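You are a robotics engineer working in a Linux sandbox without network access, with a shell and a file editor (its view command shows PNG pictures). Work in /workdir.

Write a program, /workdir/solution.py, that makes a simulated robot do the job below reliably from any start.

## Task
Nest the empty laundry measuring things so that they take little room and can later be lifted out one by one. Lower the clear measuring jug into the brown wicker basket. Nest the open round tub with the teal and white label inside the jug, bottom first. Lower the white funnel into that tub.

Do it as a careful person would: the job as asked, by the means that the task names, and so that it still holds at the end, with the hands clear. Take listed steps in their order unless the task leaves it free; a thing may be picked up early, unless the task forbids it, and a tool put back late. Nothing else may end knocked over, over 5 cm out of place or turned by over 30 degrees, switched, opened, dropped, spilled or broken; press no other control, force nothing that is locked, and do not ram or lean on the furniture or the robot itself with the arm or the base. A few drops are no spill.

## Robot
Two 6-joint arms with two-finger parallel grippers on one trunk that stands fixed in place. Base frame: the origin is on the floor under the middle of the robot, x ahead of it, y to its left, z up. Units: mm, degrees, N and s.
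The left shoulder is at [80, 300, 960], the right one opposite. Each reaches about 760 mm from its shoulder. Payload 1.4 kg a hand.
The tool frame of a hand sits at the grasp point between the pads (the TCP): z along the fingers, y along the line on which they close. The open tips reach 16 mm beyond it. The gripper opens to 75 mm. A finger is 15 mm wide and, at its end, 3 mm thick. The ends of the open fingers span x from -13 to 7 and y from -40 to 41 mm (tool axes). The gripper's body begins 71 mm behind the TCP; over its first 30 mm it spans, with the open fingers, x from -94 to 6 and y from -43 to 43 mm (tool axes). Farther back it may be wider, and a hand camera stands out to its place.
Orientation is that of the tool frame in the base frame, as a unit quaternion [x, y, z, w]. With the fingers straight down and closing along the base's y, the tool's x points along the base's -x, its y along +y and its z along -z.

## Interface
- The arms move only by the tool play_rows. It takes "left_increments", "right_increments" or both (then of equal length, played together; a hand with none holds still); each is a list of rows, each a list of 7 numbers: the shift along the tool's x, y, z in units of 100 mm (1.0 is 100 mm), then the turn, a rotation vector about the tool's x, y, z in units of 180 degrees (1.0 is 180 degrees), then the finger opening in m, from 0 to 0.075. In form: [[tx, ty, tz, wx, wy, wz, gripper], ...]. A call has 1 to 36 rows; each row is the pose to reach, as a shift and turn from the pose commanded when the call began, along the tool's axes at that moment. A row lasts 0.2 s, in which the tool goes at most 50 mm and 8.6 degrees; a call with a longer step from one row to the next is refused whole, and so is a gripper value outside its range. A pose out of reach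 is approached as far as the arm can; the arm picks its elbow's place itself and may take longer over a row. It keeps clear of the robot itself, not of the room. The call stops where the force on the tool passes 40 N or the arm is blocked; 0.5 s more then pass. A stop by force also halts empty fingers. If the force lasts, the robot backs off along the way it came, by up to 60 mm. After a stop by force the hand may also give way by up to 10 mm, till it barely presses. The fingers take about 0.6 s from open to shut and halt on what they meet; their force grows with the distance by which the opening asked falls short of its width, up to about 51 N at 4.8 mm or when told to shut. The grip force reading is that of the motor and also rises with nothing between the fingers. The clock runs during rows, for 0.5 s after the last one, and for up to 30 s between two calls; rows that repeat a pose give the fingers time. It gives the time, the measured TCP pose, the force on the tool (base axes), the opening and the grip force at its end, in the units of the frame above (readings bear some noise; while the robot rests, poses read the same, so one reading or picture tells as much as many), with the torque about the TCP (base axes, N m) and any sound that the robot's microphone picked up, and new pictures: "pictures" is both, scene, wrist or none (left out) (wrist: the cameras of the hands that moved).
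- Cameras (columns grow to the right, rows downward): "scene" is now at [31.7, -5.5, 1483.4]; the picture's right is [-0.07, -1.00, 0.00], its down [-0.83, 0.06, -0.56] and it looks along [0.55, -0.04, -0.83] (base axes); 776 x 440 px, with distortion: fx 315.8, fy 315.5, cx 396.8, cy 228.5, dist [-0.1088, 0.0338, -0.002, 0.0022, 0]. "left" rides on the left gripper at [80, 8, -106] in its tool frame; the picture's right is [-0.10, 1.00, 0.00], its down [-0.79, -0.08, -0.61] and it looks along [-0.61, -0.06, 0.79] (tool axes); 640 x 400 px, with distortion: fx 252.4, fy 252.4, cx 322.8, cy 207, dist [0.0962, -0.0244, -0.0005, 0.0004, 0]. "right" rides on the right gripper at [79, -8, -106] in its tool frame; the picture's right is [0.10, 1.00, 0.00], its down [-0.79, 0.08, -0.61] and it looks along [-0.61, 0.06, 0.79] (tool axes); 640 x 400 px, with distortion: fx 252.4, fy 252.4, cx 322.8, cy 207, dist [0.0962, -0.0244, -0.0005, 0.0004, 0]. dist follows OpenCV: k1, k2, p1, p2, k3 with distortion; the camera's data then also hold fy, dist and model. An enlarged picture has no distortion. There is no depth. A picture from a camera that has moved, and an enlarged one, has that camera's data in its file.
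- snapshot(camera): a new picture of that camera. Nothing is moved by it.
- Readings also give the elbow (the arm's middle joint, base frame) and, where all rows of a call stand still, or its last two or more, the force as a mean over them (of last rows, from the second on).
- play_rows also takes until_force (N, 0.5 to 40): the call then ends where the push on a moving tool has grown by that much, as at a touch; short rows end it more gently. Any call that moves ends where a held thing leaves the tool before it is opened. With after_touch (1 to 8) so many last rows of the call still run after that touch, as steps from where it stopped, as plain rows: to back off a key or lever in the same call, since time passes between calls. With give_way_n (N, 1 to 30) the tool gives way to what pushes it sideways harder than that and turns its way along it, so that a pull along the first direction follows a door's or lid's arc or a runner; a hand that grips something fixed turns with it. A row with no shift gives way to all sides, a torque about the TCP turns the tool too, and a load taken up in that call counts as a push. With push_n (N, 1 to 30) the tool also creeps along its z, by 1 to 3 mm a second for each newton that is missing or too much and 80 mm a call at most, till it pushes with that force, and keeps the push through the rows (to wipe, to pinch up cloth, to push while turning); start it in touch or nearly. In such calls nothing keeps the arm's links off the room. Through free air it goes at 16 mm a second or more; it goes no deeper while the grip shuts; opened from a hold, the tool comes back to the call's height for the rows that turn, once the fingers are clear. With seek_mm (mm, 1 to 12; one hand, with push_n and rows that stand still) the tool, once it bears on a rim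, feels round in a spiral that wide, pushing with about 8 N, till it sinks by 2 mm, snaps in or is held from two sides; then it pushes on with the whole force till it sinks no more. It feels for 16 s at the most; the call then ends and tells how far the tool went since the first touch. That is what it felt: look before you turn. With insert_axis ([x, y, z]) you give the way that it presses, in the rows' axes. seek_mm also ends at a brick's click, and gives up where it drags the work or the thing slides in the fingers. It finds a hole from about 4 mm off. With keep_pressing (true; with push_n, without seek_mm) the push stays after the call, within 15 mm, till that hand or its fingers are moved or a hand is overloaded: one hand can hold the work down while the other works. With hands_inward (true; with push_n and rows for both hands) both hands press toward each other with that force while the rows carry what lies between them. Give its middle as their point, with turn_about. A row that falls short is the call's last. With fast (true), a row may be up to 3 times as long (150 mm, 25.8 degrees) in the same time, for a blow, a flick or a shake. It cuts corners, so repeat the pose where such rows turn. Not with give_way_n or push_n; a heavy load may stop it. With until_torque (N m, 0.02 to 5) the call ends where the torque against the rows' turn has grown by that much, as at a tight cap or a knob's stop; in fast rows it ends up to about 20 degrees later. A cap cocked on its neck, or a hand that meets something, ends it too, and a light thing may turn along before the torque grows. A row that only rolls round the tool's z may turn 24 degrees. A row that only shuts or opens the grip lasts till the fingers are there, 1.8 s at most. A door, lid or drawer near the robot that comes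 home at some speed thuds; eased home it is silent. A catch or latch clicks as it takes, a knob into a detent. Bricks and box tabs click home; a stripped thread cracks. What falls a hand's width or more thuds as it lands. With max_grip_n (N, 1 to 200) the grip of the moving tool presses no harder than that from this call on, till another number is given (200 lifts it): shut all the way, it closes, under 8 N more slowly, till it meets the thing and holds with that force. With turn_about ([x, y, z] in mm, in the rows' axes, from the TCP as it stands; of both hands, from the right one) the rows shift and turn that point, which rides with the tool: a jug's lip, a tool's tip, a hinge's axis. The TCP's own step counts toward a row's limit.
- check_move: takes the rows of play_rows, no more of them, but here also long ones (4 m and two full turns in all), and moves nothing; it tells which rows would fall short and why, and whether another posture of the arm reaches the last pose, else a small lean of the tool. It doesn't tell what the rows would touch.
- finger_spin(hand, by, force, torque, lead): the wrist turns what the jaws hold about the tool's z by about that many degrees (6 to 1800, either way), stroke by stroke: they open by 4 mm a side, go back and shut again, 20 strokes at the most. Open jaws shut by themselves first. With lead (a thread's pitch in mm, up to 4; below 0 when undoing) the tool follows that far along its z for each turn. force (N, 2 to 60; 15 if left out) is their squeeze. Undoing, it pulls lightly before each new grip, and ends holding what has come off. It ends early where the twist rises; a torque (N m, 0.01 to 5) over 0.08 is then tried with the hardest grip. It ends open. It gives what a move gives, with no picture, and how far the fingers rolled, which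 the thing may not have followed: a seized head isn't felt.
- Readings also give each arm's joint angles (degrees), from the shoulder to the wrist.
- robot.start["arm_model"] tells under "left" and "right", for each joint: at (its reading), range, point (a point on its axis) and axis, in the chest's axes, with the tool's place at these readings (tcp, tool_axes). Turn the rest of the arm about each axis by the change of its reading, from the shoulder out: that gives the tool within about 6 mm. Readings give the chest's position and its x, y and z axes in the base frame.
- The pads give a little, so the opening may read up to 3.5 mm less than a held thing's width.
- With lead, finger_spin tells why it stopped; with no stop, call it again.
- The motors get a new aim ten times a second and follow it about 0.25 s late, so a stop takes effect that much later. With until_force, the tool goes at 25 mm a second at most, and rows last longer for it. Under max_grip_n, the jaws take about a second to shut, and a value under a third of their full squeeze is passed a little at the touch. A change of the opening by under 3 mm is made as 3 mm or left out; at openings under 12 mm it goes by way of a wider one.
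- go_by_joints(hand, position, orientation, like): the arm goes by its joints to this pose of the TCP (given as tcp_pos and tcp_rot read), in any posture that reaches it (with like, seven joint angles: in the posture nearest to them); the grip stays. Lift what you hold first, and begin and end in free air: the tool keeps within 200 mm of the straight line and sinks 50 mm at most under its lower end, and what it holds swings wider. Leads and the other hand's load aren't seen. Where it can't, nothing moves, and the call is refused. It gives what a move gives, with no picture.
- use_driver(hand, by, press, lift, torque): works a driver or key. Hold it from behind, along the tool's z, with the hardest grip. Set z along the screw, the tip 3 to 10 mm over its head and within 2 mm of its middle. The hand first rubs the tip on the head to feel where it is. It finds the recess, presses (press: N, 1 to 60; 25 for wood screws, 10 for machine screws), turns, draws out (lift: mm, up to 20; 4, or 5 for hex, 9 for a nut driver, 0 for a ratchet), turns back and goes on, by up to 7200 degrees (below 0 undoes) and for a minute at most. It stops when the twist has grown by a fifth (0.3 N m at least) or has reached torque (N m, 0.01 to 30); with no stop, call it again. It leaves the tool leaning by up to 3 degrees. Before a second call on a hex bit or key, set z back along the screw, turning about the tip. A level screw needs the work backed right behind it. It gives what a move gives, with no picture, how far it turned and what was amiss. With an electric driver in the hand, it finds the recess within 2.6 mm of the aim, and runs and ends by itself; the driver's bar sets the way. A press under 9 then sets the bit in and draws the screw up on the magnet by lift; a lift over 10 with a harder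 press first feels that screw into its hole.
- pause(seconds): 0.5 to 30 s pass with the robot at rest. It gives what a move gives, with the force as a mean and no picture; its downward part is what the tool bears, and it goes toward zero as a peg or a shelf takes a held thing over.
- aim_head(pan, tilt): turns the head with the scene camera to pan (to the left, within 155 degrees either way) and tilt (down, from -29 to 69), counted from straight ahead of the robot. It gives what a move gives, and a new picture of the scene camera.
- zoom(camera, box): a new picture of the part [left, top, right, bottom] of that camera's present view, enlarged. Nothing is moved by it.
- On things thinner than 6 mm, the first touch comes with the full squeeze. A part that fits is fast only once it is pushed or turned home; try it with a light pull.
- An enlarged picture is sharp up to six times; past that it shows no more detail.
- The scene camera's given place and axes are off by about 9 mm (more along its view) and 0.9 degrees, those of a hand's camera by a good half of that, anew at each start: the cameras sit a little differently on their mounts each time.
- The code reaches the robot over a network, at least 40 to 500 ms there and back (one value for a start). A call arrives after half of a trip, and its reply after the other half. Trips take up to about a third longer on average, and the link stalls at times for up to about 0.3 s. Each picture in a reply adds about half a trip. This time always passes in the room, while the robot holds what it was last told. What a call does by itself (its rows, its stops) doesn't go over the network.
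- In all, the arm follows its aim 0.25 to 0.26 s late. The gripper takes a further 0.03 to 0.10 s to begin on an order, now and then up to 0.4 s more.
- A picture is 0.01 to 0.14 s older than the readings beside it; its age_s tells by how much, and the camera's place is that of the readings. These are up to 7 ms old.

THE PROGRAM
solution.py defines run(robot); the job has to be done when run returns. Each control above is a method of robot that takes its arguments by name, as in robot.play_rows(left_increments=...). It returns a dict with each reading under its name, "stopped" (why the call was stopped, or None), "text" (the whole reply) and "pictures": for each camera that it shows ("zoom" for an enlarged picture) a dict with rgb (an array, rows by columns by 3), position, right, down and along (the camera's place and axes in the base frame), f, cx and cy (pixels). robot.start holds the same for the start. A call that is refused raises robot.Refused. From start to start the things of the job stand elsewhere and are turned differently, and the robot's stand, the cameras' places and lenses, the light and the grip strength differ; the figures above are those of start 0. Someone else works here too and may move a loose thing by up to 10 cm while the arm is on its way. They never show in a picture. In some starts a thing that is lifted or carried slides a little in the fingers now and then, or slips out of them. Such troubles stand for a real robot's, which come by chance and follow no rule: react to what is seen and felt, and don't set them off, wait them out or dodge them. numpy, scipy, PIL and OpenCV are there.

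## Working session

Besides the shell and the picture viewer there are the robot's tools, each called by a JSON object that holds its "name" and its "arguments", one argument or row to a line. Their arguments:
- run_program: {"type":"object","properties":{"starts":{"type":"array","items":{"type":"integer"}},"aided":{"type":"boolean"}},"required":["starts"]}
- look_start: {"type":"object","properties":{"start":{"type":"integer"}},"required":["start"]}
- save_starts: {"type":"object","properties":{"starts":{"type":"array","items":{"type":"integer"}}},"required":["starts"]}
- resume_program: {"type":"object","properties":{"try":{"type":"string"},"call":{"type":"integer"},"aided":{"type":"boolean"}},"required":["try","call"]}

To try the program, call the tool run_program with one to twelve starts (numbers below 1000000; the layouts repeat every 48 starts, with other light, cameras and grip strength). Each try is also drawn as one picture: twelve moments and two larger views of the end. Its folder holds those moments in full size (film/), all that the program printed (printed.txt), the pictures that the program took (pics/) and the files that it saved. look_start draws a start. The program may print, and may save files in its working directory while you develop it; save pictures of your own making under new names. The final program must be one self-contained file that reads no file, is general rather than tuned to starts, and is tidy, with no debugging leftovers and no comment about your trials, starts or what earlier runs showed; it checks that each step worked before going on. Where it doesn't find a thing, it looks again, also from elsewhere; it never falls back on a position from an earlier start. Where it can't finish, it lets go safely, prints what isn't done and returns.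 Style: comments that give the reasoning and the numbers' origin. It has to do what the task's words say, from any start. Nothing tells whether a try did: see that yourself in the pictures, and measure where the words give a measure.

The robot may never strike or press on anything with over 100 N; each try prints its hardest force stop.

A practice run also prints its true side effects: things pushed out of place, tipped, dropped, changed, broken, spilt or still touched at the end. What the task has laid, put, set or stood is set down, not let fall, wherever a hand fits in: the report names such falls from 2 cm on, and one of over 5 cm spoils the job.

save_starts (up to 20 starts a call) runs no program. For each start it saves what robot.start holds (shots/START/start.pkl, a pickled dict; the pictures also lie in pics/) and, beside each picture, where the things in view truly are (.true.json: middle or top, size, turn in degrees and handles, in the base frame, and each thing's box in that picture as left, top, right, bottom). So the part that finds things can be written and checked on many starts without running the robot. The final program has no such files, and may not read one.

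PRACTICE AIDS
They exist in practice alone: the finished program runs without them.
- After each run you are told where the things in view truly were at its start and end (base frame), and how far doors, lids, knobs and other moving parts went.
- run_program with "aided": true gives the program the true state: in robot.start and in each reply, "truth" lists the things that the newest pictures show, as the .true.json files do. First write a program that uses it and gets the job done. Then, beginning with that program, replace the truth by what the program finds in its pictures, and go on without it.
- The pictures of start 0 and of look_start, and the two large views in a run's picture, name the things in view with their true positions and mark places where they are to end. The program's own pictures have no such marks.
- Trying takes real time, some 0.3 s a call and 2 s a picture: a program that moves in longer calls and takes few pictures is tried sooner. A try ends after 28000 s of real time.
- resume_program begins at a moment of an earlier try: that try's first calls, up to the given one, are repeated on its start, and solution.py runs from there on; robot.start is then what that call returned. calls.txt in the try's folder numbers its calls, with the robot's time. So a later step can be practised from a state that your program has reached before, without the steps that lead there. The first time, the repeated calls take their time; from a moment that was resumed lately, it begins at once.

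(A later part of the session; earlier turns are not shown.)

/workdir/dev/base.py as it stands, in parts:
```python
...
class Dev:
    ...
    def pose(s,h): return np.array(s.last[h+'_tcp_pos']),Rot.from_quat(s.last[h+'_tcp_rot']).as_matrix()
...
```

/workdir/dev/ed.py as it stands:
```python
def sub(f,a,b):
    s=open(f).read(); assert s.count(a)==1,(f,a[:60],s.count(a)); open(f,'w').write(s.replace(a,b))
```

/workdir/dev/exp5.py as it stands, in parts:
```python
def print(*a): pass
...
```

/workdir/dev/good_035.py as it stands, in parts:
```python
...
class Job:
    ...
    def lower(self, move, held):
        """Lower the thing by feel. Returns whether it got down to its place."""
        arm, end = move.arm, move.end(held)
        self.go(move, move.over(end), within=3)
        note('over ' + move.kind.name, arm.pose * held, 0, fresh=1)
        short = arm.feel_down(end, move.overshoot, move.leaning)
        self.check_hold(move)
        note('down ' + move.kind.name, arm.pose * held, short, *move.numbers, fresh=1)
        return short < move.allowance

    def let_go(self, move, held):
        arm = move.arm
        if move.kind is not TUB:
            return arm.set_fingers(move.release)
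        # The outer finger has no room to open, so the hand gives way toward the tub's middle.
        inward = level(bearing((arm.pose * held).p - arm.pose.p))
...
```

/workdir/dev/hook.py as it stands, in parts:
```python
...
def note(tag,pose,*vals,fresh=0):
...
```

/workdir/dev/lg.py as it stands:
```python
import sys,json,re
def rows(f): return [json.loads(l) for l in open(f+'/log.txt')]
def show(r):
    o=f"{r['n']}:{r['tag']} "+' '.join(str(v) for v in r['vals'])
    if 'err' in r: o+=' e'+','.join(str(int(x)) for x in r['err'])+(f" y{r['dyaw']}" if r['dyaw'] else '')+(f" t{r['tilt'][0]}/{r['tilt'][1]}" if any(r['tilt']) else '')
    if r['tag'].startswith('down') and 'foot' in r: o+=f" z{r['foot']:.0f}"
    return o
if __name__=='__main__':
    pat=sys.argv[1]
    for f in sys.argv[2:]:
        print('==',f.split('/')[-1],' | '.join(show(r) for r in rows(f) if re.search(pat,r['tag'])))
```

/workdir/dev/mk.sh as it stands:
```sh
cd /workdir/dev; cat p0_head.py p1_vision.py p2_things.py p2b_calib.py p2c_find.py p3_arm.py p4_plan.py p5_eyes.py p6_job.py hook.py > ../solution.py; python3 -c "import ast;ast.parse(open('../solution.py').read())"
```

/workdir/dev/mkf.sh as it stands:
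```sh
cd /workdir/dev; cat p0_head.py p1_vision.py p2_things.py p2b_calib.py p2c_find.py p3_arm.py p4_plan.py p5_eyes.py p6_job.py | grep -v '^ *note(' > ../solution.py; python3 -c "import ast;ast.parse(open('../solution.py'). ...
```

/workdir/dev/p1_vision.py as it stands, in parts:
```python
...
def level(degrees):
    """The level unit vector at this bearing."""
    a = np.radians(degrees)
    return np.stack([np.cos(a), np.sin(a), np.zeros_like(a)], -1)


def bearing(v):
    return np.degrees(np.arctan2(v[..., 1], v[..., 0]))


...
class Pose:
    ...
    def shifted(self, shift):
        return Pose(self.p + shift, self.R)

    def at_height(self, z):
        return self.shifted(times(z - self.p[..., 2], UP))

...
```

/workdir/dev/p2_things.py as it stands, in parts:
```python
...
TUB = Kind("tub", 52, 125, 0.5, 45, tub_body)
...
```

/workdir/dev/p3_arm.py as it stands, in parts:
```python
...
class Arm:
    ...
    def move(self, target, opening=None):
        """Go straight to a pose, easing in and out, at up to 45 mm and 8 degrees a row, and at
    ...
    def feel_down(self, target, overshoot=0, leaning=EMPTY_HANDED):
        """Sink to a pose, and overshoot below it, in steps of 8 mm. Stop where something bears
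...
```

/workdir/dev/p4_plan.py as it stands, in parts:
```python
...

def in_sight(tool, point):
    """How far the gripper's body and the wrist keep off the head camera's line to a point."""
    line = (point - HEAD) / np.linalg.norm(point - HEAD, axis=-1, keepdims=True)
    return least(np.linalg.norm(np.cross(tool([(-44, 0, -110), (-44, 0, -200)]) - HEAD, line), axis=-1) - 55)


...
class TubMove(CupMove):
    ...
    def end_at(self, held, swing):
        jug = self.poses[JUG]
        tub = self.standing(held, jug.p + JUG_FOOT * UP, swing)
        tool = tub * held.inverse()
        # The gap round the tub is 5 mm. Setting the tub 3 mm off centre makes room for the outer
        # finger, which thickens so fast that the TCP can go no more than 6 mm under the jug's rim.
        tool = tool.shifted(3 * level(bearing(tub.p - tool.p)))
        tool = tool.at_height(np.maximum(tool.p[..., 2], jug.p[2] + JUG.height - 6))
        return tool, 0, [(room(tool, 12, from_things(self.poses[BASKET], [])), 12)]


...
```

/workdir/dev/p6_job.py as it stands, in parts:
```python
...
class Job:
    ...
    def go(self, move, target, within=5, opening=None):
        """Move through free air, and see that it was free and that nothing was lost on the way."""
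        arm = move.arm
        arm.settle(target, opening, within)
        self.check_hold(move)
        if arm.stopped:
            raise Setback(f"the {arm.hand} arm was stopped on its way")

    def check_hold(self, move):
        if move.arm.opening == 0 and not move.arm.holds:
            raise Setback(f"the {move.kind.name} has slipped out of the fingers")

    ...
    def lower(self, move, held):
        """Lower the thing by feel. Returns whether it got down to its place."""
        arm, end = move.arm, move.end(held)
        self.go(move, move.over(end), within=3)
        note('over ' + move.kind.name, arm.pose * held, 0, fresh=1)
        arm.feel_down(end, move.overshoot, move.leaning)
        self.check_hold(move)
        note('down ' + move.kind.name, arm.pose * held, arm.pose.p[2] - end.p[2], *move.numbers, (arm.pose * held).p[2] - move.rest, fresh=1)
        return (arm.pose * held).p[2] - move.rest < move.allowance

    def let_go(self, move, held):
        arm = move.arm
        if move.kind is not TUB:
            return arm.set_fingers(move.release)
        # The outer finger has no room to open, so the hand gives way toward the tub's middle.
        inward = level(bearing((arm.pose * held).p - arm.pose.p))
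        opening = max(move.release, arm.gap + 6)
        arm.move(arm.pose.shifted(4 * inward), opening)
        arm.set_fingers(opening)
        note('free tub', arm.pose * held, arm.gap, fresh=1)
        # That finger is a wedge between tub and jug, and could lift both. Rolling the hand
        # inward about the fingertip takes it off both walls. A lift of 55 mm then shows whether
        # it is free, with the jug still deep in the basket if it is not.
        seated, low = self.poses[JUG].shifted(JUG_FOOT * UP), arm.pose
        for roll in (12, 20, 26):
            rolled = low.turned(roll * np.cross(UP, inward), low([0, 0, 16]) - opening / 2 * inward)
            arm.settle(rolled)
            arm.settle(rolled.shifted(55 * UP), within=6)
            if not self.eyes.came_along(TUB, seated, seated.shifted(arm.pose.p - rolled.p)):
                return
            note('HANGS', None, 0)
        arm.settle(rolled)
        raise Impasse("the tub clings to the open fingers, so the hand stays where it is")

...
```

```bash
cd /workdir/dev; cp final_039.py ../solution.py; for s in 802702 46; do python3 lg.py 'jug|tub|AGAIN|plan' ../runs/040_start$s | tr '|' '\n' | grep -v 'counter\|nested tub' | cut -c1-120; done; awk '$2=="l"' ../runs/040_start802702/moves.txt | sed -n 18,95p | cut -c1-70
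```

```text
 6:nested jug 0.16 e-12,313,7 y-22 
 11:plan right 34.27 14.66 -4.34 -42.51 15.84 
 12:unmoved jug 0.19 e36,-41,1 y-2 
 14:nested jug 0.14 e25,272,8 y-34 
 19:plan right 32.57 14.81 -8.19 -39.53 15.81 
 20:unmoved jug 0.98 e1,-2,1 
 22:over jug 0.0 e2,6,4 y-3 t3/2 
 23:down jug 6.6 -8.19 -39.53 15.81 6.99 e-2,3,4 y-1 t0/3 z756 
 25:nested jug 0.5 e1,-2,0 y1 
 29:plan left 28.11 58.18 0.08 
 30:unmoved tub 0.96 e0,-1,0 
 31:expected tub 0.0 e-5,0,-3 t1/5 
 31:held tub 0.8 e-2,-3,1 t3/5 
 32:unmoved jug 1.01 e1,-2,0 y1 
 33:over tub 0.0 e-5,-8,3 t0/4 
 34:down tub 31.5 0.08 69.51 e-4,-8,3 t1/3 z825 
 34:AGAIN 0.0 
 36:nested jug 0.52 e2,-2,0 
 37:expected tub 0.0 e0,-3,17 t1/5 
 37:held tub 0.76 e-2,-3,2 t2/5 
 38:unmoved jug 1.01 e2,-2,0 
 39:over tub 0.0 e-4,-7,3 t0/4 
 40:down tub 31.5 0.08 53.96 e-4,-7,3 t1/3 z809 
 40:AGAIN 0.0 
 42:nested jug 0.51 e1,0,0 y-2 
 43:expected tub 0.0 e-3,-4,17 t1/2 
 43:held tub 0.85 e1,-1,-1 t2/2 
 44:unmoved jug 1.02 e1,0,0 y-2 
 45:over tub 0.0 e-1,-5,0 t1/1 
 46:down tub 3.8 0.08 8.14 e0,-5,0 t1/1 z768 
 47:free tub 12.2 e0,-11,2 t1/1 
 48:along tub 0.78 0.53 
 50:nested jug 0.36 e3,0,-1 
 53:plan right 12.0 2.76 46.63 -0.44 14.5 
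 56:unmoved tub 0.97 e0,-2,-1 
 60:nested jug 0.38 e11,-23,0 y-65
 6:nested jug 0.15 e-20,289,7 y161 
 11:plan right 33.93 14.73 -5.31 -42.48 16.1 
 12:unmoved jug 0.23 e-6,-52,1 y-5 
 14:nested jug 0.15 e-29,238,7 y159 
 19:plan right 33.92 14.63 -5.67 -39.78 16.65 
 20:unmoved jug 0.95 e1,-1,1 
 22:over jug 0.0 e0,5,3 y-1 t3/2 
 23:down jug 4.3 -5.67 -39.78 16.65 4.29 e1,7,3 y-1 t1/1 z758 
 25:nested jug 0.5 e1,0,0 y-1 
 29:plan left 28.11 58.18 0.08 
 30:unmoved tub 0.95 e0,0,-1 
 31:expected tub 0.0 e-4,-1,-6 t0/6 
 31:held tub 0.87 e2,1,-2 t6/6 
 32:unmoved jug 0.97 e1,0,0 y-1 
 33:over tub 0.0 e0,-5,0 t1/1 
 34:down tub -1.0 0.08 35.36 e1,-4,0 t0/1 z795 
 35:free tub 12.1 e5,-13,28 t1/3 
 36:along tub 0.82 0.47 
 38:nested jug 0.39 e3,0,0 y-1 
 41:plan right 12.0 2.73 41.04 1.47 14.5 
 44:unmoved tub 0.96 e1,-1,-1 
 48:nested jug 0.39 e3,0,0
152.4 l 19 [ 433.5  214.  1060.1] Fz -8.8 gap 4.8 None
153.4 l 2 [ 432.5  205.9 1056.1] Fz -8.3 gap 4.8 None
156.6 l 7 [ 429.   117.3 1054.3] Fz -8.8 gap 4.8 None
157.7 l 2 [ 429.5  117.1 1049. ] Fz -3.1 gap 4.8 None
158.8 l 2 [ 430.9  116.8 1034.2] Fz 0.4 gap 4.8 None
159.8 l 2 [ 429.1  118.1 1024.3] Fz -3.2 gap 4.8 None
160.9 l 2 [ 428.2  117.6 1017. ] Fz -0.5 gap 4.8 None
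161.9 l 2 [ 428.8  117.2 1008.8] Fz -2.1 gap 4.8 None
162.9 l 2 [ 429.6  118.2 1002.1] Fz -4.9 gap 4.8 None
163.9 l 2 [429.3 117.1 992.5] Fz -2.8 gap 4.8 None
164.8 l 2 [429.2 117.4 985.3] Fz -2.9 gap 4.8 None
165.8 l 2 [429.  117.2 975.7] Fz -2.3 gap 4.8 None
166.8 l 2 [428.9 117.  971. ] Fz -3.4 gap 4.8 None
167.8 l 2 [428.9 116.5 963.3] Fz -2.1 gap 4.8 None
168.8 l 2 [428.9 117.2 957.8] Fz -4.3 gap 4.8 None
169.7 l 2 [428.6 118.2 950.5] Fz -5.8 gap 4.8 None
170.7 l 2 [429.  116.6 945.4] Fz -3.6 gap 4.8 None
171.7 l 2 [429.  116.9 939.6] Fz -3.6 gap 4.8 None
172.7 l 2 [428.7 116.8 931.5] Fz -2.6 gap 4.8 None
173.6 l 2 [429.9 117.4 927.1] Fz 0.3 gap 4.8 None
174.6 l 2 [433.4 118.3 927.2] Fz 4.5 gap 4.6 None
175.6 l 2 [433.2 118.8 927.5] Fz -0.3 gap 4.6 None
178.1 l 9 [ 429.9  122.4 1042.7] Fz -9.4 gap 4.6 None
179.0 l 2 [ 433.1  119.2 1052.8] Fz -10.4 gap 4.6 None
184.4 l 24 [ 350.   485.6 1032.9] Fz -7.3 gap 4.6 None
185.6 l 3 [ 353.4  492.8 1052. ] Fz -10.3 gap 4.6 None
192.9 l 19 [ 433.1  216.5 1056.9] Fz -12.5 gap 4.0 None
193.9 l 2 [ 430.7  210.5 1054. ] Fz -11.3 gap 4.0 None
196.8 l 7 [ 430.3  119.4 1053.9] Fz -8.4 gap 4.0 None
197.8 l 2 [ 431.9  118.  1045.9] Fz -0.4 gap 4.0 None
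198.8 l 2 [ 432.5  117.3 1032.6] Fz -2.3 gap 4.0 None
199.8 l 2 [ 430.8  119.1 1024.1] Fz -2.4 gap 4.0 None
200.8 l 2 [ 430.6  118.5 1015.9] Fz -2.7 gap 4.0 None
201.7 l 2 [ 431.5  118.3 1007.7] Fz -2.1 gap 4.0 None
202.7 l 2 [430.9 118.5 999.8] Fz -2.8 gap 4.0 None
203.7 l 2 [431.  118.7 992. ] Fz -3.6 gap 4.0 None
204.7 l 2 [430.4 118.9 983.4] Fz -4.6 gap 4.0 None
205.6 l 2 [432.  118.2 978.5] Fz -3.9 gap 4.0 None
206.6 l 2 [430.7 118.6 971.8] Fz -4.0 gap 4.0 None
207.6 l 2 [431.8 118.4 967. ] Fz -2.7 gap 4.0 None
208.6 l 2 [431.3 118.7 959.5] Fz -3.2 gap 4.0 None
209.5 l 2 [431.2 118.  954.5] Fz -4.1 gap 4.0 None
210.5 l 2 [430.2 118.5 945.8] Fz -2.5 gap 4.0 None
211.5 l 2 [432.  118.9 938.4] Fz -3.2 gap 4.0 None
212.4 l 2 [430.1 118.8 930.5] Fz -3.1 gap 4.0 None
213.4 l 2 [431.4 118.7 927.8] Fz 0.3 gap 4.0 None
214.4 l 2 [434.8 119.  927.2] Fz 5.3 gap 4.0 None
215.4 l 2 [434.8 119.1 927.5] Fz 1.3 gap 4.0 None
217.9 l 9 [ 431.3  123.2 1041.6] Fz -8.1 gap 4.0 None
218.9 l 2 [ 435.5  119.8 1053.3] Fz -9.3 gap 4.0 None
224.2 l 24 [ 350.3  487.2 1032.7] Fz -7.4 gap 3.6 None
225.4 l 3 [ 354.3  492.3 1051. ] Fz -3.7 gap 3.6 None
233.6 l 19 [ 432.3  220.3 1057.1] Fz -9.1 gap 3.4 None
234.6 l 2 [ 431.2  211.8 1054.3] Fz -5.9 gap 3.4 None
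237.9 l 7 [ 420.9  118.5 1054.2] Fz -8.8 gap 3.4 None
239.0 l 2 [ 424.5  117.3 1042. ] Fz -0.9 gap 3.2 None
240.0 l 2 [ 424.2  118.3 1032.6] Fz -0.4 gap 3.2 None
240.9 l 2 [ 423.2  119.3 1024.3] Fz -1.0 gap 3.2 None
241.9 l 2 [ 422.8  117.9 1016.1] Fz -2.9 gap 3.2 None
242.9 l 2 [ 423.5  117.7 1008.5] Fz -2.2 gap 3.2 None
243.9 l 2 [422.2 118.  999.9] Fz -3.5 gap 3.2 None
244.8 l 2 [422.9 118.  993.5] Fz -2.6 gap 3.2 None
245.8 l 2 [423.5 118.  985.3] Fz -3.2 gap 3.2 None
246.8 l 2 [423.5 118.5 978.3] Fz -3.3 gap 3.2 None
247.8 l 2 [423.4 118.7 972.7] Fz -2.4 gap 3.2 None
248.8 l 2 [423.4 117.8 966.1] Fz -3.4 gap 3.2 None
249.7 l 2 [423.4 117.9 961.1] Fz -3.2 gap 3.2 None
250.7 l 2 [423.1 117.8 954.2] Fz -1.5 gap 3.2 None
251.7 l 2 [422.9 118.7 946.6] Fz -3.4 gap 3.2 None
252.7 l 2 [423.4 118.3 938.1] Fz -2.6 gap 3.2 None
253.6 l 2 [422.8 117.2 930.3] Fz -2.2 gap 3.2 None
254.6 l 2 [423.2 118.2 922.5] Fz -3.3 gap 3.2 None
255.6 l 2 [423.9 118.1 914.7] Fz -2.8 gap 3.2 None
256.6 l 2 [423.9 117.7 906.9] Fz -3.0 gap 3.2 None
257.5 l 2 [424.  117.9 901.2] Fz -1.2 gap 3.2 None
258.5 l 2 [423.4 116.8 900. ] Fz 0.9 gap 3.2 None
259.5 l 2 [424.1 117.6 899.6] Fz 0.8 gap 3.2 None
260.5 l 2 [424.4 117.8 899.4] Fz 3.9 gap 3.2 None
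```

```bash
cd /workdir/dev; cat > t30.py <<'E'
import json,glob,numpy as np
for f in sorted(glob.glob('../runs/03[3-6]_*')+glob.glob('../runs/040_*')):
    R=[json.loads(l) for l in open(f+'/log.txt')]
    M=[l.replace('[',' ').replace(']',' ').split() for l in open(f+'/moves.txt')]
    for i,r in enumerate(R):
        if r['tag']=='down tub':
            h=[q for q in R[:i] if q['tag']=='held tub'][-1]; o=[q for q in R[:i] if q['tag']=='over tub'][-1]; j=[q for q in R[:i] if q['tag']=='unmoved jug'][-1]
            m=[m for m in M if float(m[0])<=r['t']][-1]; tcp=np.array(m[3:6],float)
            out=tcp[:2]-np.array(r['p'][:2]); out/=np.linalg.norm(out)
            t=o['truth']; jug=np.array(t['jug'][:2])-15*np.array([np.cos(np.radians(t['jug'][3])),np.sin(np.radians(t['jug'][3]))])
            off=np.array(t['tub'][:2])-jug
            print(f[8:].ljust(16),m[1],tcp[:2].round(),'out',out.round(1),'held',h['err'][:2],'over',o['err'][:2],'true off outward %.1f side %.1f'%(off@out,np.cross(out,off)),'short',r['vals'][0])
E
python3 t30.py 2>/dev/null
```

```text
033_start106     l [515.  62.] out [0.4 0.9] held [2.0, -1.0] over [2.0, 0.0] true off outward -3.0 side -3.1 short 0.9
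033_start123     l [496. 148.] out [0.3 0.9] held [4.0, 1.0] over [2.0, -2.0] true off outward 1.1 side 1.5 short -0.1
033_start124     l [600.  62.] out [0.4 0.9] held [3.0, 0.0] over [3.0, 1.0] true off outward -6.1 side 0.2 short 1.1
033_start53      l [525.  61.] out [0.4 0.9] held [3.0, -0.0] over [-2.0, 1.0] true off outward -3.2 side -4.1 short 1.9
033_start54      l [473. 106.] out [0.4 0.9] held [1.0, -0.0] over [0.0, -0.0] true off outward -1.8 side 1.7 short -1.2
033_start59      l [508. 127.] out [0.3 0.9] held [2.0, 0.0] over [1.0, 1.0] true off outward -5.4 side -1.0 short 0.8
033_start71      l [509.  57.] out [0.4 0.9] held [1.0, -1.0] over [1.0, -0.0] true off outward -1.4 side -1.7 short 0.3
033_start96      l [494.  48.] out [0.5 0.9] held [2.0, -0.0] over [0.0, -2.0] true off outward -1.7 side -0.6 short 0.8
034_start193     l [522.  40.] out [0.5 0.8] held [3.0, -2.0] over [-3.0, -1.0] true off outward 0.3 side -3.8 short 0.6
034_start194     l [480.  44.] out [0.5 0.9] held [2.0, -1.0] over [-0.0, -4.0] true off outward 1.0 side 3.9 short 1.7
034_start196     l [550.  13.] out [0.2 1. ] held [3.0, -1.0] over [2.0, 0.0] true off outward -3.7 side 0.9 short 4.5
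034_start199     l [530.  36.] out [0.5 0.9] held [3.0, -0.0] over [5.0, -7.0] true off outward 2.1 side 12.4 short 2.0
034_start200     l [535.  19.] out [0.4 0.9] held [2.0, -2.0] over [0.0, -4.0] true off outward 0.8 side -0.9 short 2.0
034_start201     l [562.  48.] out [0.3 0.9] held [3.0, -1.0] over [3.0, -2.0] true off outward -0.0 side 1.7 short 1.6
034_start204     l [517.  22.] out [0.7 0.8] held [1.0, -1.0] over [-1.0, -3.0] true off outward 1.1 side 1.0 short 2.0
034_start206     l [487.  68.] out [0.5 0.9] held [2.0, -1.0] over [1.0, -2.0] true off outward -0.5 side -1.5 short 2.0
034_start208     l [494. 112.] out [0.4 0.9] held [3.0, -0.0] over [2.0, 3.0] true off outward -8.0 side -1.7 short -0.7
034_start209     l [550.  53.] out [0.5 0.9] held [2.0, -1.0] over [2.0, -1.0] true off outward -1.9 side 1.4 short 1.7
034_start210     l [615. 105.] out [-0.  1.] held [5.0, -0.0] over [6.0, -2.0] true off outward -0.2 side 3.9 short 2.4
034_start211     l [579. 104.] out [-0.1  1. ] held [3.0, -0.0] over [2.0, -5.0] true off outward 5.2 side -0.3 short 3.16
035_start195     l [543. 169.] out [-0.2  1. ] held [4.0, -1.0] over [3.0, 4.0] true off outward -7.8 side -1.1 short 1.3
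035_start202     l [510.  61.] out [0.5 0.9] held [3.0, 0.0] over [-1.0, 3.0] true off outward -4.5 side -4.5 short 0.8
035_start210     l [668.  86.] out [0.7 0.7] held [4.0, -0.0] over [5.0, -4.0] true off outward -1.2 side 9.9 short 12.3
035_start210     l [642.  99.] out [0.1 1. ] held [6.0, -0.0] over [4.0, -2.0] true off outward -0.9 side 5.0 short 9.3
035_start211     l [563.  89.] out [0.3 1. ] held [3.0, 0.0] over [2.0, -4.0] true off outward 2.3 side 1.4 short 9.6
035_start215     l [510.  59.] out [0.4 0.9] held [2.0, -0.0] over [2.0, -0.0] true off outward 2.0 side -0.9 short 1.9
035_start217     l [456. 141.] out [0.5 0.9] held [-3.0, -3.0] over [-2.0, -2.0] true off outward 1.7 side -2.6 short -0.1
035_start219     l [487. 142.] out [0.4 0.9] held [2.0, 0.0] over [1.0, -2.0] true off outward -0.8 side 0.1 short 0.0
035_start221     l [487.  88.] out [0.4 0.9] held [3.0, -0.0] over [1.0, -0.0] true off outward -2.3 side -0.4 short 0.2
036_start241     l [519.  36.] out [0.5 0.9] held [3.0, -1.0] over [1.0, -2.0] true off outward 0.0 side -0.9 short 1.7
036_start245     l [517.  55.] out [0.4 0.9] held [3.0, -0.0] over [1.0, -3.0] true off outward 0.7 side 0.8 short 0.8
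036_start250     l [510.  57.] out [0.5 0.9] held [2.0, 0.0] over [3.0, 2.0] true off outward -5.6 side -1.2 short -0.3
036_start258     l [632.  85.] out [0.1 1. ] held [6.0, -1.0] over [7.0, -3.0] true off outward -0.2 side 4.1 short 5.9
036_start263     l [506.  49.] out [0.4 0.9] held [2.0, -0.0] over [1.0, -1.0] true off outward -2.3 side -2.4 short -2.2
036_start268     l [552.  42.] out [0.4 0.9] held [3.0, -0.0] over [2.0, -1.0] true off outward -2.3 side -0.3 short -0.0
040_start46      l [419. 114.] out [0.5 0.9] held [2.0, 1.0] over [0.0, -5.0] true off outward 2.9 side 5.0 short -1.0
040_start802702  l [433. 119.] out [0.5 0.9] held [-2.0, -3.0] over [-5.0, -8.0] true off outward 4.8 side -1.9 short 31.5
040_start802702  l [435. 119.] out [0.5 0.9] held [-2.0, -3.0] over [-4.0, -7.0] true off outward 4.3 side -0.7 short 31.5
040_start802702  l [424. 118.] out [0.4 0.9] held [1.0, -1.0] over [-1.0, -5.0] true off outward 0.8 side 4.4 short 3.8
```

```bash
cd /workdir/dev; python3 - <<'E'
from ed import sub
sub('p6_job.py','''        arm.feel_down(end, move.overshoot, move.leaning)
        self.check_hold(move)
''','''        short = arm.feel_down(end, move.overshoot, move.leaning)
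        if move.kind is TUB and 15 < short < 45:
            # About 30 mm short, the tub is well in and the outer fingertip stands on the jug's
            # rim. A step by the width of the gap between the two walls takes it off.
            note('SIDESTEP', None, short)
            end = end.shifted(5 * toward_held(end, held))
            self.go(move, end.at_height(arm.pose.p[2] + 10))
            arm.feel_down(end, move.overshoot, move.leaning)
        self.check_hold(move)
''')
sub('p6_job.py','''        inward = level(bearing((arm.pose * held).p - arm.pose.p))
''','''        inward = toward_held(arm.pose, held)
''')
sub('p4_plan.py','''def in_sight(tool, point):''','''def toward_held(tool, held):
    """The level way from the TCP to the axis of a thing that is held by its wall."""
    return level(bearing((tool * held).p - tool.p))


def in_sight(tool, point):''')
sub('p4_plan.py','''tool.shifted(3 * level(bearing(tub.p - tool.p)))''','''tool.shifted(3 * toward_held(tool, held))''')
E
sh mk.sh
```

```text
(no output)
```

{"name": "run_program", "arguments": {
  "starts": [802702,94,142,190],
  "aided": true
}}

```text
start 802702: the program ran to its end; ended at 247 s after 186 calls; force stops 0; side effects: none; picture: runs/041_start802702/film.png
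truly, at the start (base frame, mm): measuring jug middle [467.0, -264.0, 822.0], turned 74.0 degrees; wicker basket middle [418.0, 118.0, 815.0], turned 86.0 degrees; empty stain powder tub middle [375.0, 449.0, 813.0], turned 59.0 degrees; funnel middle [510.0, -466.0, 792.0], turned 135.0 degrees; top left built-in cupboard drawer middle [509.0, 363.0, 556.0], slid to 0.0 (shut 0.0, open 353.0)
truly, at the end (base frame, mm): measuring jug middle [417.0, 98.0, 830.0], turned 60.0 degrees; wicker basket middle [418.0, 118.0, 815.0], turned 86.0 degrees; empty stain powder tub middle [409.0, 86.0, 825.0], turned 0.0 degrees; funnel middle [407.0, 74.0, 821.0], turned -104.0 degrees
truly, parts that move: top left built-in cupboard drawer slides from 0 (shut) to 353 (open) mm: 0 at the start, 0 to 0 on the way, 0 at the end; work light rocker turns from -7 (shut) to 7 (open) degrees: 7 at the start, 7 to 7 on the way, 7 at the end; top right built-in cupboard drawer slides from 0 (shut) to 353 (open) mm: 0 at the start, 0 to 0 on the way, 0 at the end

start 94: the program ran to its end; ended at 282 s after 208 calls; force stops 0; side effects: none; picture: runs/041_start94/film.png
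truly, at the start (base frame, mm): measuring jug middle [467.0, -264.0, 822.0], turned 74.0 degrees; wicker basket middle [418.0, 118.0, 815.0], turned 86.0 degrees; empty stain powder tub middle [375.0, 449.0, 813.0], turned 59.0 degrees; funnel middle [510.0, -466.0, 792.0], turned 135.0 degrees; top left built-in cupboard drawer middle [509.0, 363.0, 556.0], slid to 0.0 (shut 0.0, open 353.0)
truly, at the end (base frame, mm): measuring jug middle [413.0, 91.0, 830.0], turned 69.0 degrees; wicker basket middle [418.0, 118.0, 815.0], turned 86.0 degrees; empty stain powder tub middle [407.0, 78.0, 825.0], turned 25.0 degrees; funnel middle [405.0, 65.0, 821.0], turned -93.0 degrees
truly, parts that move: top left built-in cupboard drawer slides from 0 (shut) to 353 (open) mm: 0 at the start, 0 to 0 on the way, 0 at the end; work light rocker turns from -7 (shut) to 7 (open) degrees: 7 at the start, 7 to 7 on the way, 7 at the end; top right built-in cupboard drawer slides from 0 (shut) to 353 (open) mm: 0 at the start, 0 to 0 on the way, 0 at the end
Looking again: the tub is no longer where it was seen.

start 142: the program ran to its end; ended at 252 s after 187 calls; force stops 0; side effects: none; picture: runs/041_start142/film.png
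truly, at the start (base frame, mm): measuring jug middle [467.0, -264.0, 822.0], turned 74.0 degrees; wicker basket middle [418.0, 118.0, 815.0], turned 86.0 degrees; empty stain powder tub middle [375.0, 449.0, 813.0], turned 59.0 degrees; funnel middle [510.0, -466.0, 792.0], turned 135.0 degrees; top left built-in cupboard drawer middle [509.0, 363.0, 556.0], slid to 0.0 (shut 0.0, open 353.0)
truly, at the end (base frame, mm): measuring jug middle [408.0, 95.0, 830.0], turned 64.0 degrees; wicker basket middle [418.0, 118.0, 815.0], turned 86.0 degrees; empty stain powder tub middle [401.0, 82.0, 825.0], turned 4.0 degrees; funnel middle [399.0, 70.0, 821.0], turned -95.0 degrees
truly, parts that move: top left built-in cupboard drawer slides from 0 (shut) to 353 (open) mm: 0 at the start, 0 to 0 on the way, 0 at the end; work light rocker turns from -7 (shut) to 7 (open) degrees: 7 at the start, 7 to 7 on the way, 7 at the end; top right built-in cupboard drawer slides from 0 (shut) to 353 (open) mm: 0 at the start, 0 to 0 on the way, 0 at the end

start 190: the program ran to its end; ended at 257 s after 187 calls; force stops 0; side effects: none; picture: runs/041_start190/film.png
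truly, at the start (base frame, mm): measuring jug middle [467.0, -264.0, 822.0], turned 74.0 degrees; wicker basket middle [418.0, 118.0, 815.0], turned 86.0 degrees; empty stain powder tub middle [375.0, 449.0, 813.0], turned 59.0 degrees; funnel middle [510.0, -466.0, 792.0], turned 135.0 degrees; top left built-in cupboard drawer middle [509.0, 363.0, 556.0], slid to 0.0 (shut 0.0, open 353.0)
truly, at the end (base frame, mm): measuring jug middle [407.0, 93.0, 830.0], turned 73.0 degrees; wicker basket middle [418.0, 118.0, 815.0], turned 86.0 degrees; empty stain powder tub middle [403.0, 80.0, 825.0], turned 6.0 degrees; funnel middle [402.0, 68.0, 820.0], turned -103.0 degrees
truly, parts that move: top left built-in cupboard drawer slides from 0 (shut) to 353 (open) mm: 0 at the start, 0 to 0 on the way, 0 at the end; work light rocker turns from -7 (shut) to 7 (open) degrees: 7 at the start, 7 to 7 on the way, 7 at the end; top right built-in cupboard drawer slides from 0 (shut) to 353 (open) mm: 0 at the start, 0 to 0 on the way, 0 at the end
```

```bash
cd /workdir/dev; python3 lg.py 'over tub|down tub|SIDE|AGAIN|HANG|along|free tub' ../runs/041_*
```

```text
== 041_start142 25:over tub 0.0 e-1,-5,0 t1/1 | 26:down tub 1.9 0.08 39.79 e-1,-5,0 t0/1 z799 | 27:free tub 12.2 e1,-11,42 t1/1 | 28:along tub 0.8 0.56
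== 041_start190 25:over tub 0.0 e-5,-7,2 t0/4 | 25:SIDESTEP 31.0 | 26:down tub -0.2 0.08 41.29 e-7,-7,5 t0/3 z794 | 27:free tub 11.8 e-7,-12,39 | 28:along tub 0.78 0.5
== 041_start802702 25:over tub 0.0 e-4,-8,2 t0/4 | 25:SIDESTEP 30.3 | 26:down tub 0.8 0.08 39.4 e-5,-8,3 t1/3 z794 | 27:free tub 11.6 e-3,-15,37 t1/1 | 28:along tub 0.81 0.56
== 041_start94 32:over tub 0.0 e-3,-8,4 t1/5 | 32:SIDESTEP 30.8 | 33:down tub 0.8 0.08 39.98 e-2,-7,7 t0/4 z790 | 34:free tub 12.5 e-4,-15,39 t1/1 | 35:along tub 0.78 0.61
```

```bash
cd /workdir/dev; cp ../solution.py good_041.py; sh mkf.sh; diff final_039.py ../solution.py; grep -cE 'note\(|truth|SPY' ../solution.py; python3 -c "print([48*k+l for k,l in zip(range(1000,20000,1571),(46,18,0,3,7,12,19,25,27,33,40,44))])"
```

```text
759a760,764
> def toward_held(tool, held):
>     """The level way from the TCP to the axis of a thing that is held by its wall."""
>     return level(bearing((tool * held).p - tool.p))
> 
> 
903c908
<         tool = tool.shifted(3 * level(bearing(tub.p - tool.p)))
---
>         tool = tool.shifted(3 * toward_held(tool, held))
1198c1203,1209
<         arm.feel_down(end, move.overshoot, move.leaning)
---
>         short = arm.feel_down(end, move.overshoot, move.leaning)
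>         if move.kind is TUB and 15 < short < 45:
>             # About 30 mm short, the tub is well in and the outer fingertip stands on the jug's
>             # rim. A step by the width of the gap between the two walls takes it off.
>             end = end.shifted(5 * toward_held(end, held))
>             self.go(move, end.at_height(arm.pose.p[2] + 10))
>             arm.feel_down(end, move.overshoot, move.leaning)
1207c1218
<         inward = level(bearing((arm.pose * held).p - arm.pose.p))
---
>         inward = toward_held(arm.pose, held)
0
[48046, 123426, 198816, 274227, 349639, 425052, 500467, 575881, 651291, 726705, 802120, 877532]
```

{"name": "run_program", "arguments": {
  "starts": [48046,123426,198816,274227,349639,425052,500467,575881,651291,726705,802120,877532]
}}

```text
start 48046: the program ran to its end; ended at 250 s after 189 calls; force stops 0; side effects: none; picture: runs/042_start48046/film.png
truly, at the start (base frame, mm): measuring jug middle [467.0, -264.0, 822.0], turned 74.0 degrees; wicker basket middle [418.0, 118.0, 815.0], turned 86.0 degrees; empty stain powder tub middle [375.0, 449.0, 813.0], turned 59.0 degrees; funnel middle [510.0, -466.0, 792.0], turned 135.0 degrees; top left built-in cupboard drawer middle [509.0, 363.0, 556.0], slid to 0.0 (shut 0.0, open 353.0)
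truly, at the end (base frame, mm): measuring jug middle [411.0, 89.0, 830.0], turned 72.0 degrees; wicker basket middle [418.0, 118.0, 815.0], turned 86.0 degrees; empty stain powder tub middle [406.0, 73.0, 825.0], turned 27.0 degrees; funnel middle [406.0, 62.0, 820.0], turned -87.0 degrees
truly, parts that move: top left built-in cupboard drawer slides from 0 (shut) to 353 (open) mm: 0 at the start, 0 to 0 on the way, 0 at the end; work light rocker turns from -7 (shut) to 7 (open) degrees: 7 at the start, 7 to 7 on the way, 7 at the end; top right built-in cupboard drawer slides from 0 (shut) to 353 (open) mm: 0 at the start, 0 to 0 on the way, 0 at the end
Looking again: the tub is no longer where it was seen.

start 123426: the program ran to its end; ended at 266 s after 188 calls; force stops 0; side effects: none; picture: runs/042_start123426/film.png
truly, at the start (base frame, mm): measuring jug middle [590.0, -187.0, 822.0], turned -17.0 degrees; wicker basket middle [635.0, 130.0, 815.0], turned -93.0 degrees; empty stain powder tub middle [577.0, 437.0, 813.0], turned 173.0 degrees; funnel middle [569.0, -471.0, 792.0], turned -54.0 degrees
truly, at the end (base frame, mm): measuring jug middle [648.0, 36.0, 830.0], turned -19.0 degrees; wicker basket middle [635.0, 130.0, 815.0], turned -93.0 degrees; empty stain powder tub middle [635.0, 40.0, 825.0], turned 151.0 degrees; funnel middle [636.0, 28.0, 821.0], turned -78.0 degrees
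truly, parts that move: lower floor light rocker turns from -7 (shut) to 7 (open) degrees: 7 at the start, 7 to 7 on the way, 7 at the end; work light rocker turns from -7 (shut) to 7 (open) degrees: 7 at the start, 7 to 7 on the way, 7 at the end; top left built-in cupboard drawer slides from 0 (shut) to 353 (open) mm: 0 at the start, 0 to 0 on the way, 0 at the end; top right built-in cupboard drawer slides from 0 (shut) to 353 (open) mm: 0 at the start, 0 to 0 on the way, 0 at the end

start 198816: the program ran to its end; ended at 259 s after 178 calls; force stops 0; side effects: none; picture: runs/042_start198816/film.png
truly, at the start (base frame, mm): measuring jug middle [464.0, -292.0, 822.0], turned 149.0 degrees; wicker basket middle [467.0, 22.0, 815.0], turned 96.0 degrees; empty stain powder tub middle [513.0, 313.0, 813.0], turned -12.0 degrees; funnel middle [579.0, -550.0, 792.0], turned 86.0 degrees; top left built-in cupboard drawer middle [559.0, 313.0, 556.0], slid to 0.0 (shut 0.0, open 353.0)
truly, at the end (base frame, mm): measuring jug middle [461.0, -2.0, 830.0], turned -126.0 degrees; wicker basket middle [467.0, 22.0, 815.0], turned 96.0 degrees; empty stain powder tub middle [469.0, 9.0, 825.0], turned -43.0 degrees; funnel middle [465.0, 22.0, 821.0], turned 126.0 degrees
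truly, parts that move: top left built-in cupboard drawer slides from 0 (shut) to 353 (open) mm: 0 at the start, 0 to 0 on the way, 0 at the end; work light rocker turns from -7 (shut) to 7 (open) degrees: 7 at the start, 7 to 7 on the way, 7 at the end; top right built-in cupboard drawer slides from 0 (shut) to 353 (open) mm: 0 at the start, 0 to 0 on the way, 0 at the end

start 274227: the program ran to its end; ended at 353 s after 209 calls; force stops 0; side effects: none; picture: runs/042_start274227/film.png
truly, at the start (base frame, mm): measuring jug middle [597.0, -131.0, 822.0], turned 92.0 degrees; wicker basket middle [550.0, 200.0, 815.0], turned -90.0 degrees; empty stain powder tub middle [454.0, 466.0, 813.0], turned -92.0 degrees; funnel middle [488.0, -382.0, 792.0], turned 29.0 degrees
truly, at the end (base frame, mm): measuring jug middle [532.0, 130.0, 830.0], turned 83.0 degrees; wicker basket middle [550.0, 200.0, 815.0], turned -90.0 degrees; empty stain powder tub middle [530.0, 114.0, 825.0], turned -119.0 degrees; funnel middle [541.0, 113.0, 820.0], turned -6.0 degrees
truly, parts that move: work light rocker turns from -7 (shut) to 7 (open) degrees: 7 at the start, 7 to 7 on the way, 7 at the end; top left built-in cupboard drawer slides from 0 (shut) to 353 (open) mm: 0 at the start, 0 to 0 on the way, 0 at the end; top right built-in cupboard drawer slides from 0 (shut) to 353 (open) mm: 0 at the start, 0 to 0 on the way, 0 at the end
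Looking again: the tub is no longer where it was seen.

start 349639: the program ran to its end; ended at 278 s after 183 calls; force stops 0; side effects: none; picture: runs/042_start349639/film.png
truly, at the start (base frame, mm): measuring jug middle [581.0, -282.0, 822.0], turned -163.0 degrees; wicker basket middle [505.0, 11.0, 815.0], turned 89.0 degrees; empty stain powder tub middle [538.0, 385.0, 813.0], turned 9.0 degrees; funnel middle [551.0, -573.0, 792.0], turned -70.0 degrees; top left built-in cupboard drawer middle [609.0, 313.0, 556.0], slid to 0.0 (shut 0.0, open 353.0)
truly, at the end (base frame, mm): measuring jug middle [486.0, 1.0, 830.0], turned -136.0 degrees; wicker basket middle [505.0, 11.0, 815.0], turned 89.0 degrees; empty stain powder tub middle [496.0, 11.0, 825.0], turned -21.0 degrees; funnel middle [507.0, 18.0, 821.0], turned 19.0 degrees
truly, parts that move: top left built-in cupboard drawer slides from 0 (shut) to 353 (open) mm: 0 at the start, 0 to 0 on the way, 0 at the end; work light rocker turns from -7 (shut) to 7 (open) degrees: 7 at the start, 7 to 7 on the way, 7 at the end; lower floor light rocker turns from -7 (shut) to 7 (open) degrees: 7 at the start, 7 to 7 on the way, 7 at the end; top right built-in cupboard drawer slides from 0 (shut) to 353 (open) mm: 0 at the start, 0 to 0 on the way, 0 at the end

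start 425052: the program ran to its end; ended at 235 s after 179 calls; force stops 0; side effects: none; picture: runs/042_start425052/film.png
truly, at the start (base frame, mm): measuring jug middle [524.0, -386.0, 822.0], turned -18.0 degrees; wicker basket middle [500.0, -12.0, 815.0], turned -89.0 degrees; empty stain powder tub middle [569.0, 470.0, 813.0], turned 162.0 degrees; funnel middle [482.0, -538.0, 792.0], turned 14.0 degrees; top left built-in cupboard drawer middle [559.0, 363.0, 556.0], slid to 0.0 (shut 0.0, open 353.0)
truly, at the end (base frame, mm): measuring jug middle [500.0, 13.0, 830.0], turned 27.0 degrees; wicker basket middle [500.0, -12.0, 815.0], turned -89.0 degrees; empty stain powder tub middle [488.0, 6.0, 825.0], turned 87.0 degrees; funnel middle [497.0, 14.0, 821.0], turned 45.0 degrees
truly, parts that move: top left built-in cupboard drawer slides from 0 (shut) to 353 (open) mm: 0 at the start, 0 to 0 on the way, 0 at the end; work light rocker turns from -7 (shut) to 7 (open) degrees: 7 at the start, 7 to 7 on the way, 7 at the end; top right built-in cupboard drawer slides from 0 (shut) to 353 (open) mm: 0 at the start, 0 to 0 on the way, 0 at the end

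start 500467: the program ran to its end; ended at 265 s after 195 calls; force stops 0; side effects: none; picture: runs/042_start500467/film.png
truly, at the start (base frame, mm): measuring jug middle [535.0, -208.0, 822.0], turned 24.0 degrees; wicker basket middle [550.0, 100.0, 815.0], turned -90.0 degrees; empty stain powder tub middle [496.0, 377.0, 813.0], turned 134.0 degrees; funnel middle [621.0, -405.0, 792.0], turned -115.0 degrees; top left built-in cupboard drawer middle [609.0, 413.0, 556.0], slid to 0.0 (shut 0.0, open 353.0)
truly, at the end (base frame, mm): measuring jug middle [541.0, 71.0, 830.0], turned 41.0 degrees; wicker basket middle [550.0, 100.0, 815.0], turned -90.0 degrees; empty stain powder tub middle [531.0, 62.0, 825.0], turned 112.0 degrees; funnel middle [542.0, 59.0, 821.0], turned -25.0 degrees
truly, parts that move: top left built-in cupboard drawer slides from 0 (shut) to 353 (open) mm: 0 at the start, 0 to 0 on the way, 0 at the end; work light rocker turns from -7 (shut) to 7 (open) degrees: 7 at the start, 7 to 7 on the way, 7 at the end
Looking again: the tub is no longer where it was seen.

start 575881: the program ran to its end; ended at 265 s after 178 calls; force stops 0; side effects: none; picture: runs/042_start575881/film.png
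truly, at the start (base frame, mm): measuring jug middle [359.0, -227.0, 822.0], turned -88.0 degrees; wicker basket middle [433.0, 123.0, 815.0], turned 96.0 degrees; empty stain powder tub middle [522.0, 404.0, 813.0], turned -1.0 degrees; funnel middle [503.0, -483.0, 792.0], turned 104.0 degrees; top left built-in cupboard drawer middle [509.0, 413.0, 556.0], slid to 0.0 (shut 0.0, open 353.0)
truly, at the end (base frame, mm): measuring jug middle [431.0, 85.0, 830.0], turned -114.0 degrees; wicker basket middle [433.0, 123.0, 815.0], turned 96.0 degrees; empty stain powder tub middle [437.0, 100.0, 825.0], turned -44.0 degrees; funnel middle [435.0, 88.0, 821.0], turned -108.0 degrees
truly, parts that move: top left built-in cupboard drawer slides from 0 (shut) to 353 (open) mm: 0 at the start, 0 to 0 on the way, 0 at the end; work light rocker turns from -7 (shut) to 7 (open) degrees: 7 at the start, 7 to 7 on the way, 7 at the end; top right built-in cupboard drawer slides from 0 (shut) to 353 (open) mm: 0 at the start, 0 to 0 on the way, 0 at the end

start 651291: the program ran to its end; ended at 245 s after 176 calls; force stops 0; side effects: none; picture: runs/042_start651291/film.png
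truly, at the start (base frame, mm): measuring jug middle [509.0, -131.0, 822.0], turned 16.0 degrees; wicker basket middle [478.0, 181.0, 815.0], turned -83.0 degrees; empty stain powder tub middle [429.0, 486.0, 813.0], turned -156.0 degrees; funnel middle [495.0, -443.0, 792.0], turned -5.0 degrees; top left built-in cupboard drawer middle [559.0, 463.0, 556.0], slid to 0.0 (shut 0.0, open 353.0)
truly, at the end (base frame, mm): measuring jug middle [487.0, 121.0, 830.0], turned 53.0 degrees; wicker basket middle [478.0, 181.0, 815.0], turned -83.0 degrees; empty stain powder tub middle [479.0, 109.0, 825.0], turned 155.0 degrees; funnel middle [492.0, 113.0, 821.0], turned 9.0 degrees
truly, parts that move: top left built-in cupboard drawer slides from 0 (shut) to 353 (open) mm: 0 at the start, 0 to 0 on the way, 0 at the end; work light rocker turns from -7 (shut) to 7 (open) degrees: 7 at the start, 7 to 7 on the way, 7 at the end; top right built-in cupboard drawer slides from 0 (shut) to 353 (open) mm: 0 at the start, 0 to 0 on the way, 0 at the end

start 726705: the program ran to its end; ended at 256 s after 183 calls; force stops 0; side effects: none; picture: runs/042_start726705/film.png
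truly, at the start (base frame, mm): measuring jug middle [513.0, -236.0, 822.0], turned 14.0 degrees; wicker basket middle [550.0, 100.0, 815.0], turned -90.0 degrees; empty stain powder tub middle [497.0, 448.0, 813.0], turned -124.0 degrees; funnel middle [581.0, -438.0, 792.0], turned 62.0 degrees; top left built-in cupboard drawer middle [609.0, 413.0, 556.0], slid to 0.0 (shut 0.0, open 353.0)
truly, at the end (base frame, mm): measuring jug middle [537.0, 63.0, 830.0], turned 44.0 degrees; wicker basket middle [550.0, 100.0, 815.0], turned -90.0 degrees; empty stain powder tub middle [527.0, 54.0, 825.0], turned -163.0 degrees; funnel middle [526.0, 66.0, 821.0], turned 104.0 degrees
truly, parts that move: top left built-in cupboard drawer slides from 0 (shut) to 353 (open) mm: 0 at the start, 0 to 0 on the way, 0 at the end; work light rocker turns from -7 (shut) to 7 (open) degrees: 7 at the start, 7 to 7 on the way, 7 at the end; top right built-in cupboard drawer slides from 0 (shut) to 353 (open) mm: 0 at the start, 0 to 0 on the way, 0 at the end

start 802120: the program ran to its end; ended at 210 s after 126 calls; force stops 0; side effects: stain powder tub tipped; picture: runs/042_start802120/film.png
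truly, at the start (base frame, mm): measuring jug middle [500.0, -245.0, 822.0], turned -90.0 degrees; wicker basket middle [478.0, 47.0, 815.0], turned -93.0 degrees; empty stain powder tub middle [553.0, 431.0, 813.0], turned 49.0 degrees; funnel middle [554.0, -436.0, 792.0], turned -44.0 degrees; top left built-in cupboard drawer middle [559.0, 413.0, 556.0], slid to 0.0 (shut 0.0, open 353.0)
truly, at the end (base frame, mm): measuring jug middle [453.0, 7.0, 830.0], turned -111.0 degrees; wicker basket middle [478.0, 47.0, 815.0], turned -93.0 degrees; empty stain powder tub middle [532.0, 417.0, 799.0], turned 17.0 degrees; funnel middle [554.0, -436.0, 792.0], turned -44.0 degrees
truly, parts that move: top left built-in cupboard drawer slides from 0 (shut) to 353 (open) mm: 0 at the start, 0 to 0 on the way, 0 at the end; work light rocker turns from -7 (shut) to 7 (open) degrees: 7 at the start, 7 to 7 on the way, 7 at the end
Looking again: the tub has slipped out of the fingers.
Giving up: the tub can't be found.
Not done: the tub is not seen in the jug.
Not done: the funnel is not seen in the tub.

start 877532: the program ran to its end; ended at 309 s after 184 calls; force stops 0; side effects: none; picture: runs/042_start877532/film.png
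truly, at the start (base frame, mm): measuring jug middle [533.0, -334.0, 822.0], turned 88.0 degrees; wicker basket middle [509.0, 4.0, 815.0], turned -91.0 degrees; empty stain powder tub middle [529.0, 381.0, 813.0], turned -166.0 degrees; funnel middle [473.0, -514.0, 792.0], turned -62.0 degrees; top left built-in cupboard drawer middle [609.0, 363.0, 556.0], slid to 0.0 (shut 0.0, open 353.0)
truly, at the end (base frame, mm): measuring jug middle [508.0, 6.0, 830.0], turned 138.0 degrees; wicker basket middle [509.0, 4.0, 815.0], turned -91.0 degrees; empty stain powder tub middle [521.0, -3.0, 825.0], turned 160.0 degrees; funnel middle [533.0, -3.0, 821.0], turned 0.0 degrees
truly, parts that move: top left built-in cupboard drawer slides from 0 (shut) to 353 (open) mm: 0 at the start, 0 to 0 on the way, 0 at the end; work light rocker turns from -7 (shut) to 7 (open) degrees: 7 at the start, 7 to 7 on the way, 7 at the end; lower floor light rocker turns from -7 (shut) to 7 (open) degrees: 7 at the start, 7 to 7 on the way, 7 at the end; top right built-in cupboard drawer slides from 0 (shut) to 353 (open) mm: 0 at the start, 0 to 0 on the way, 0 at the end
```

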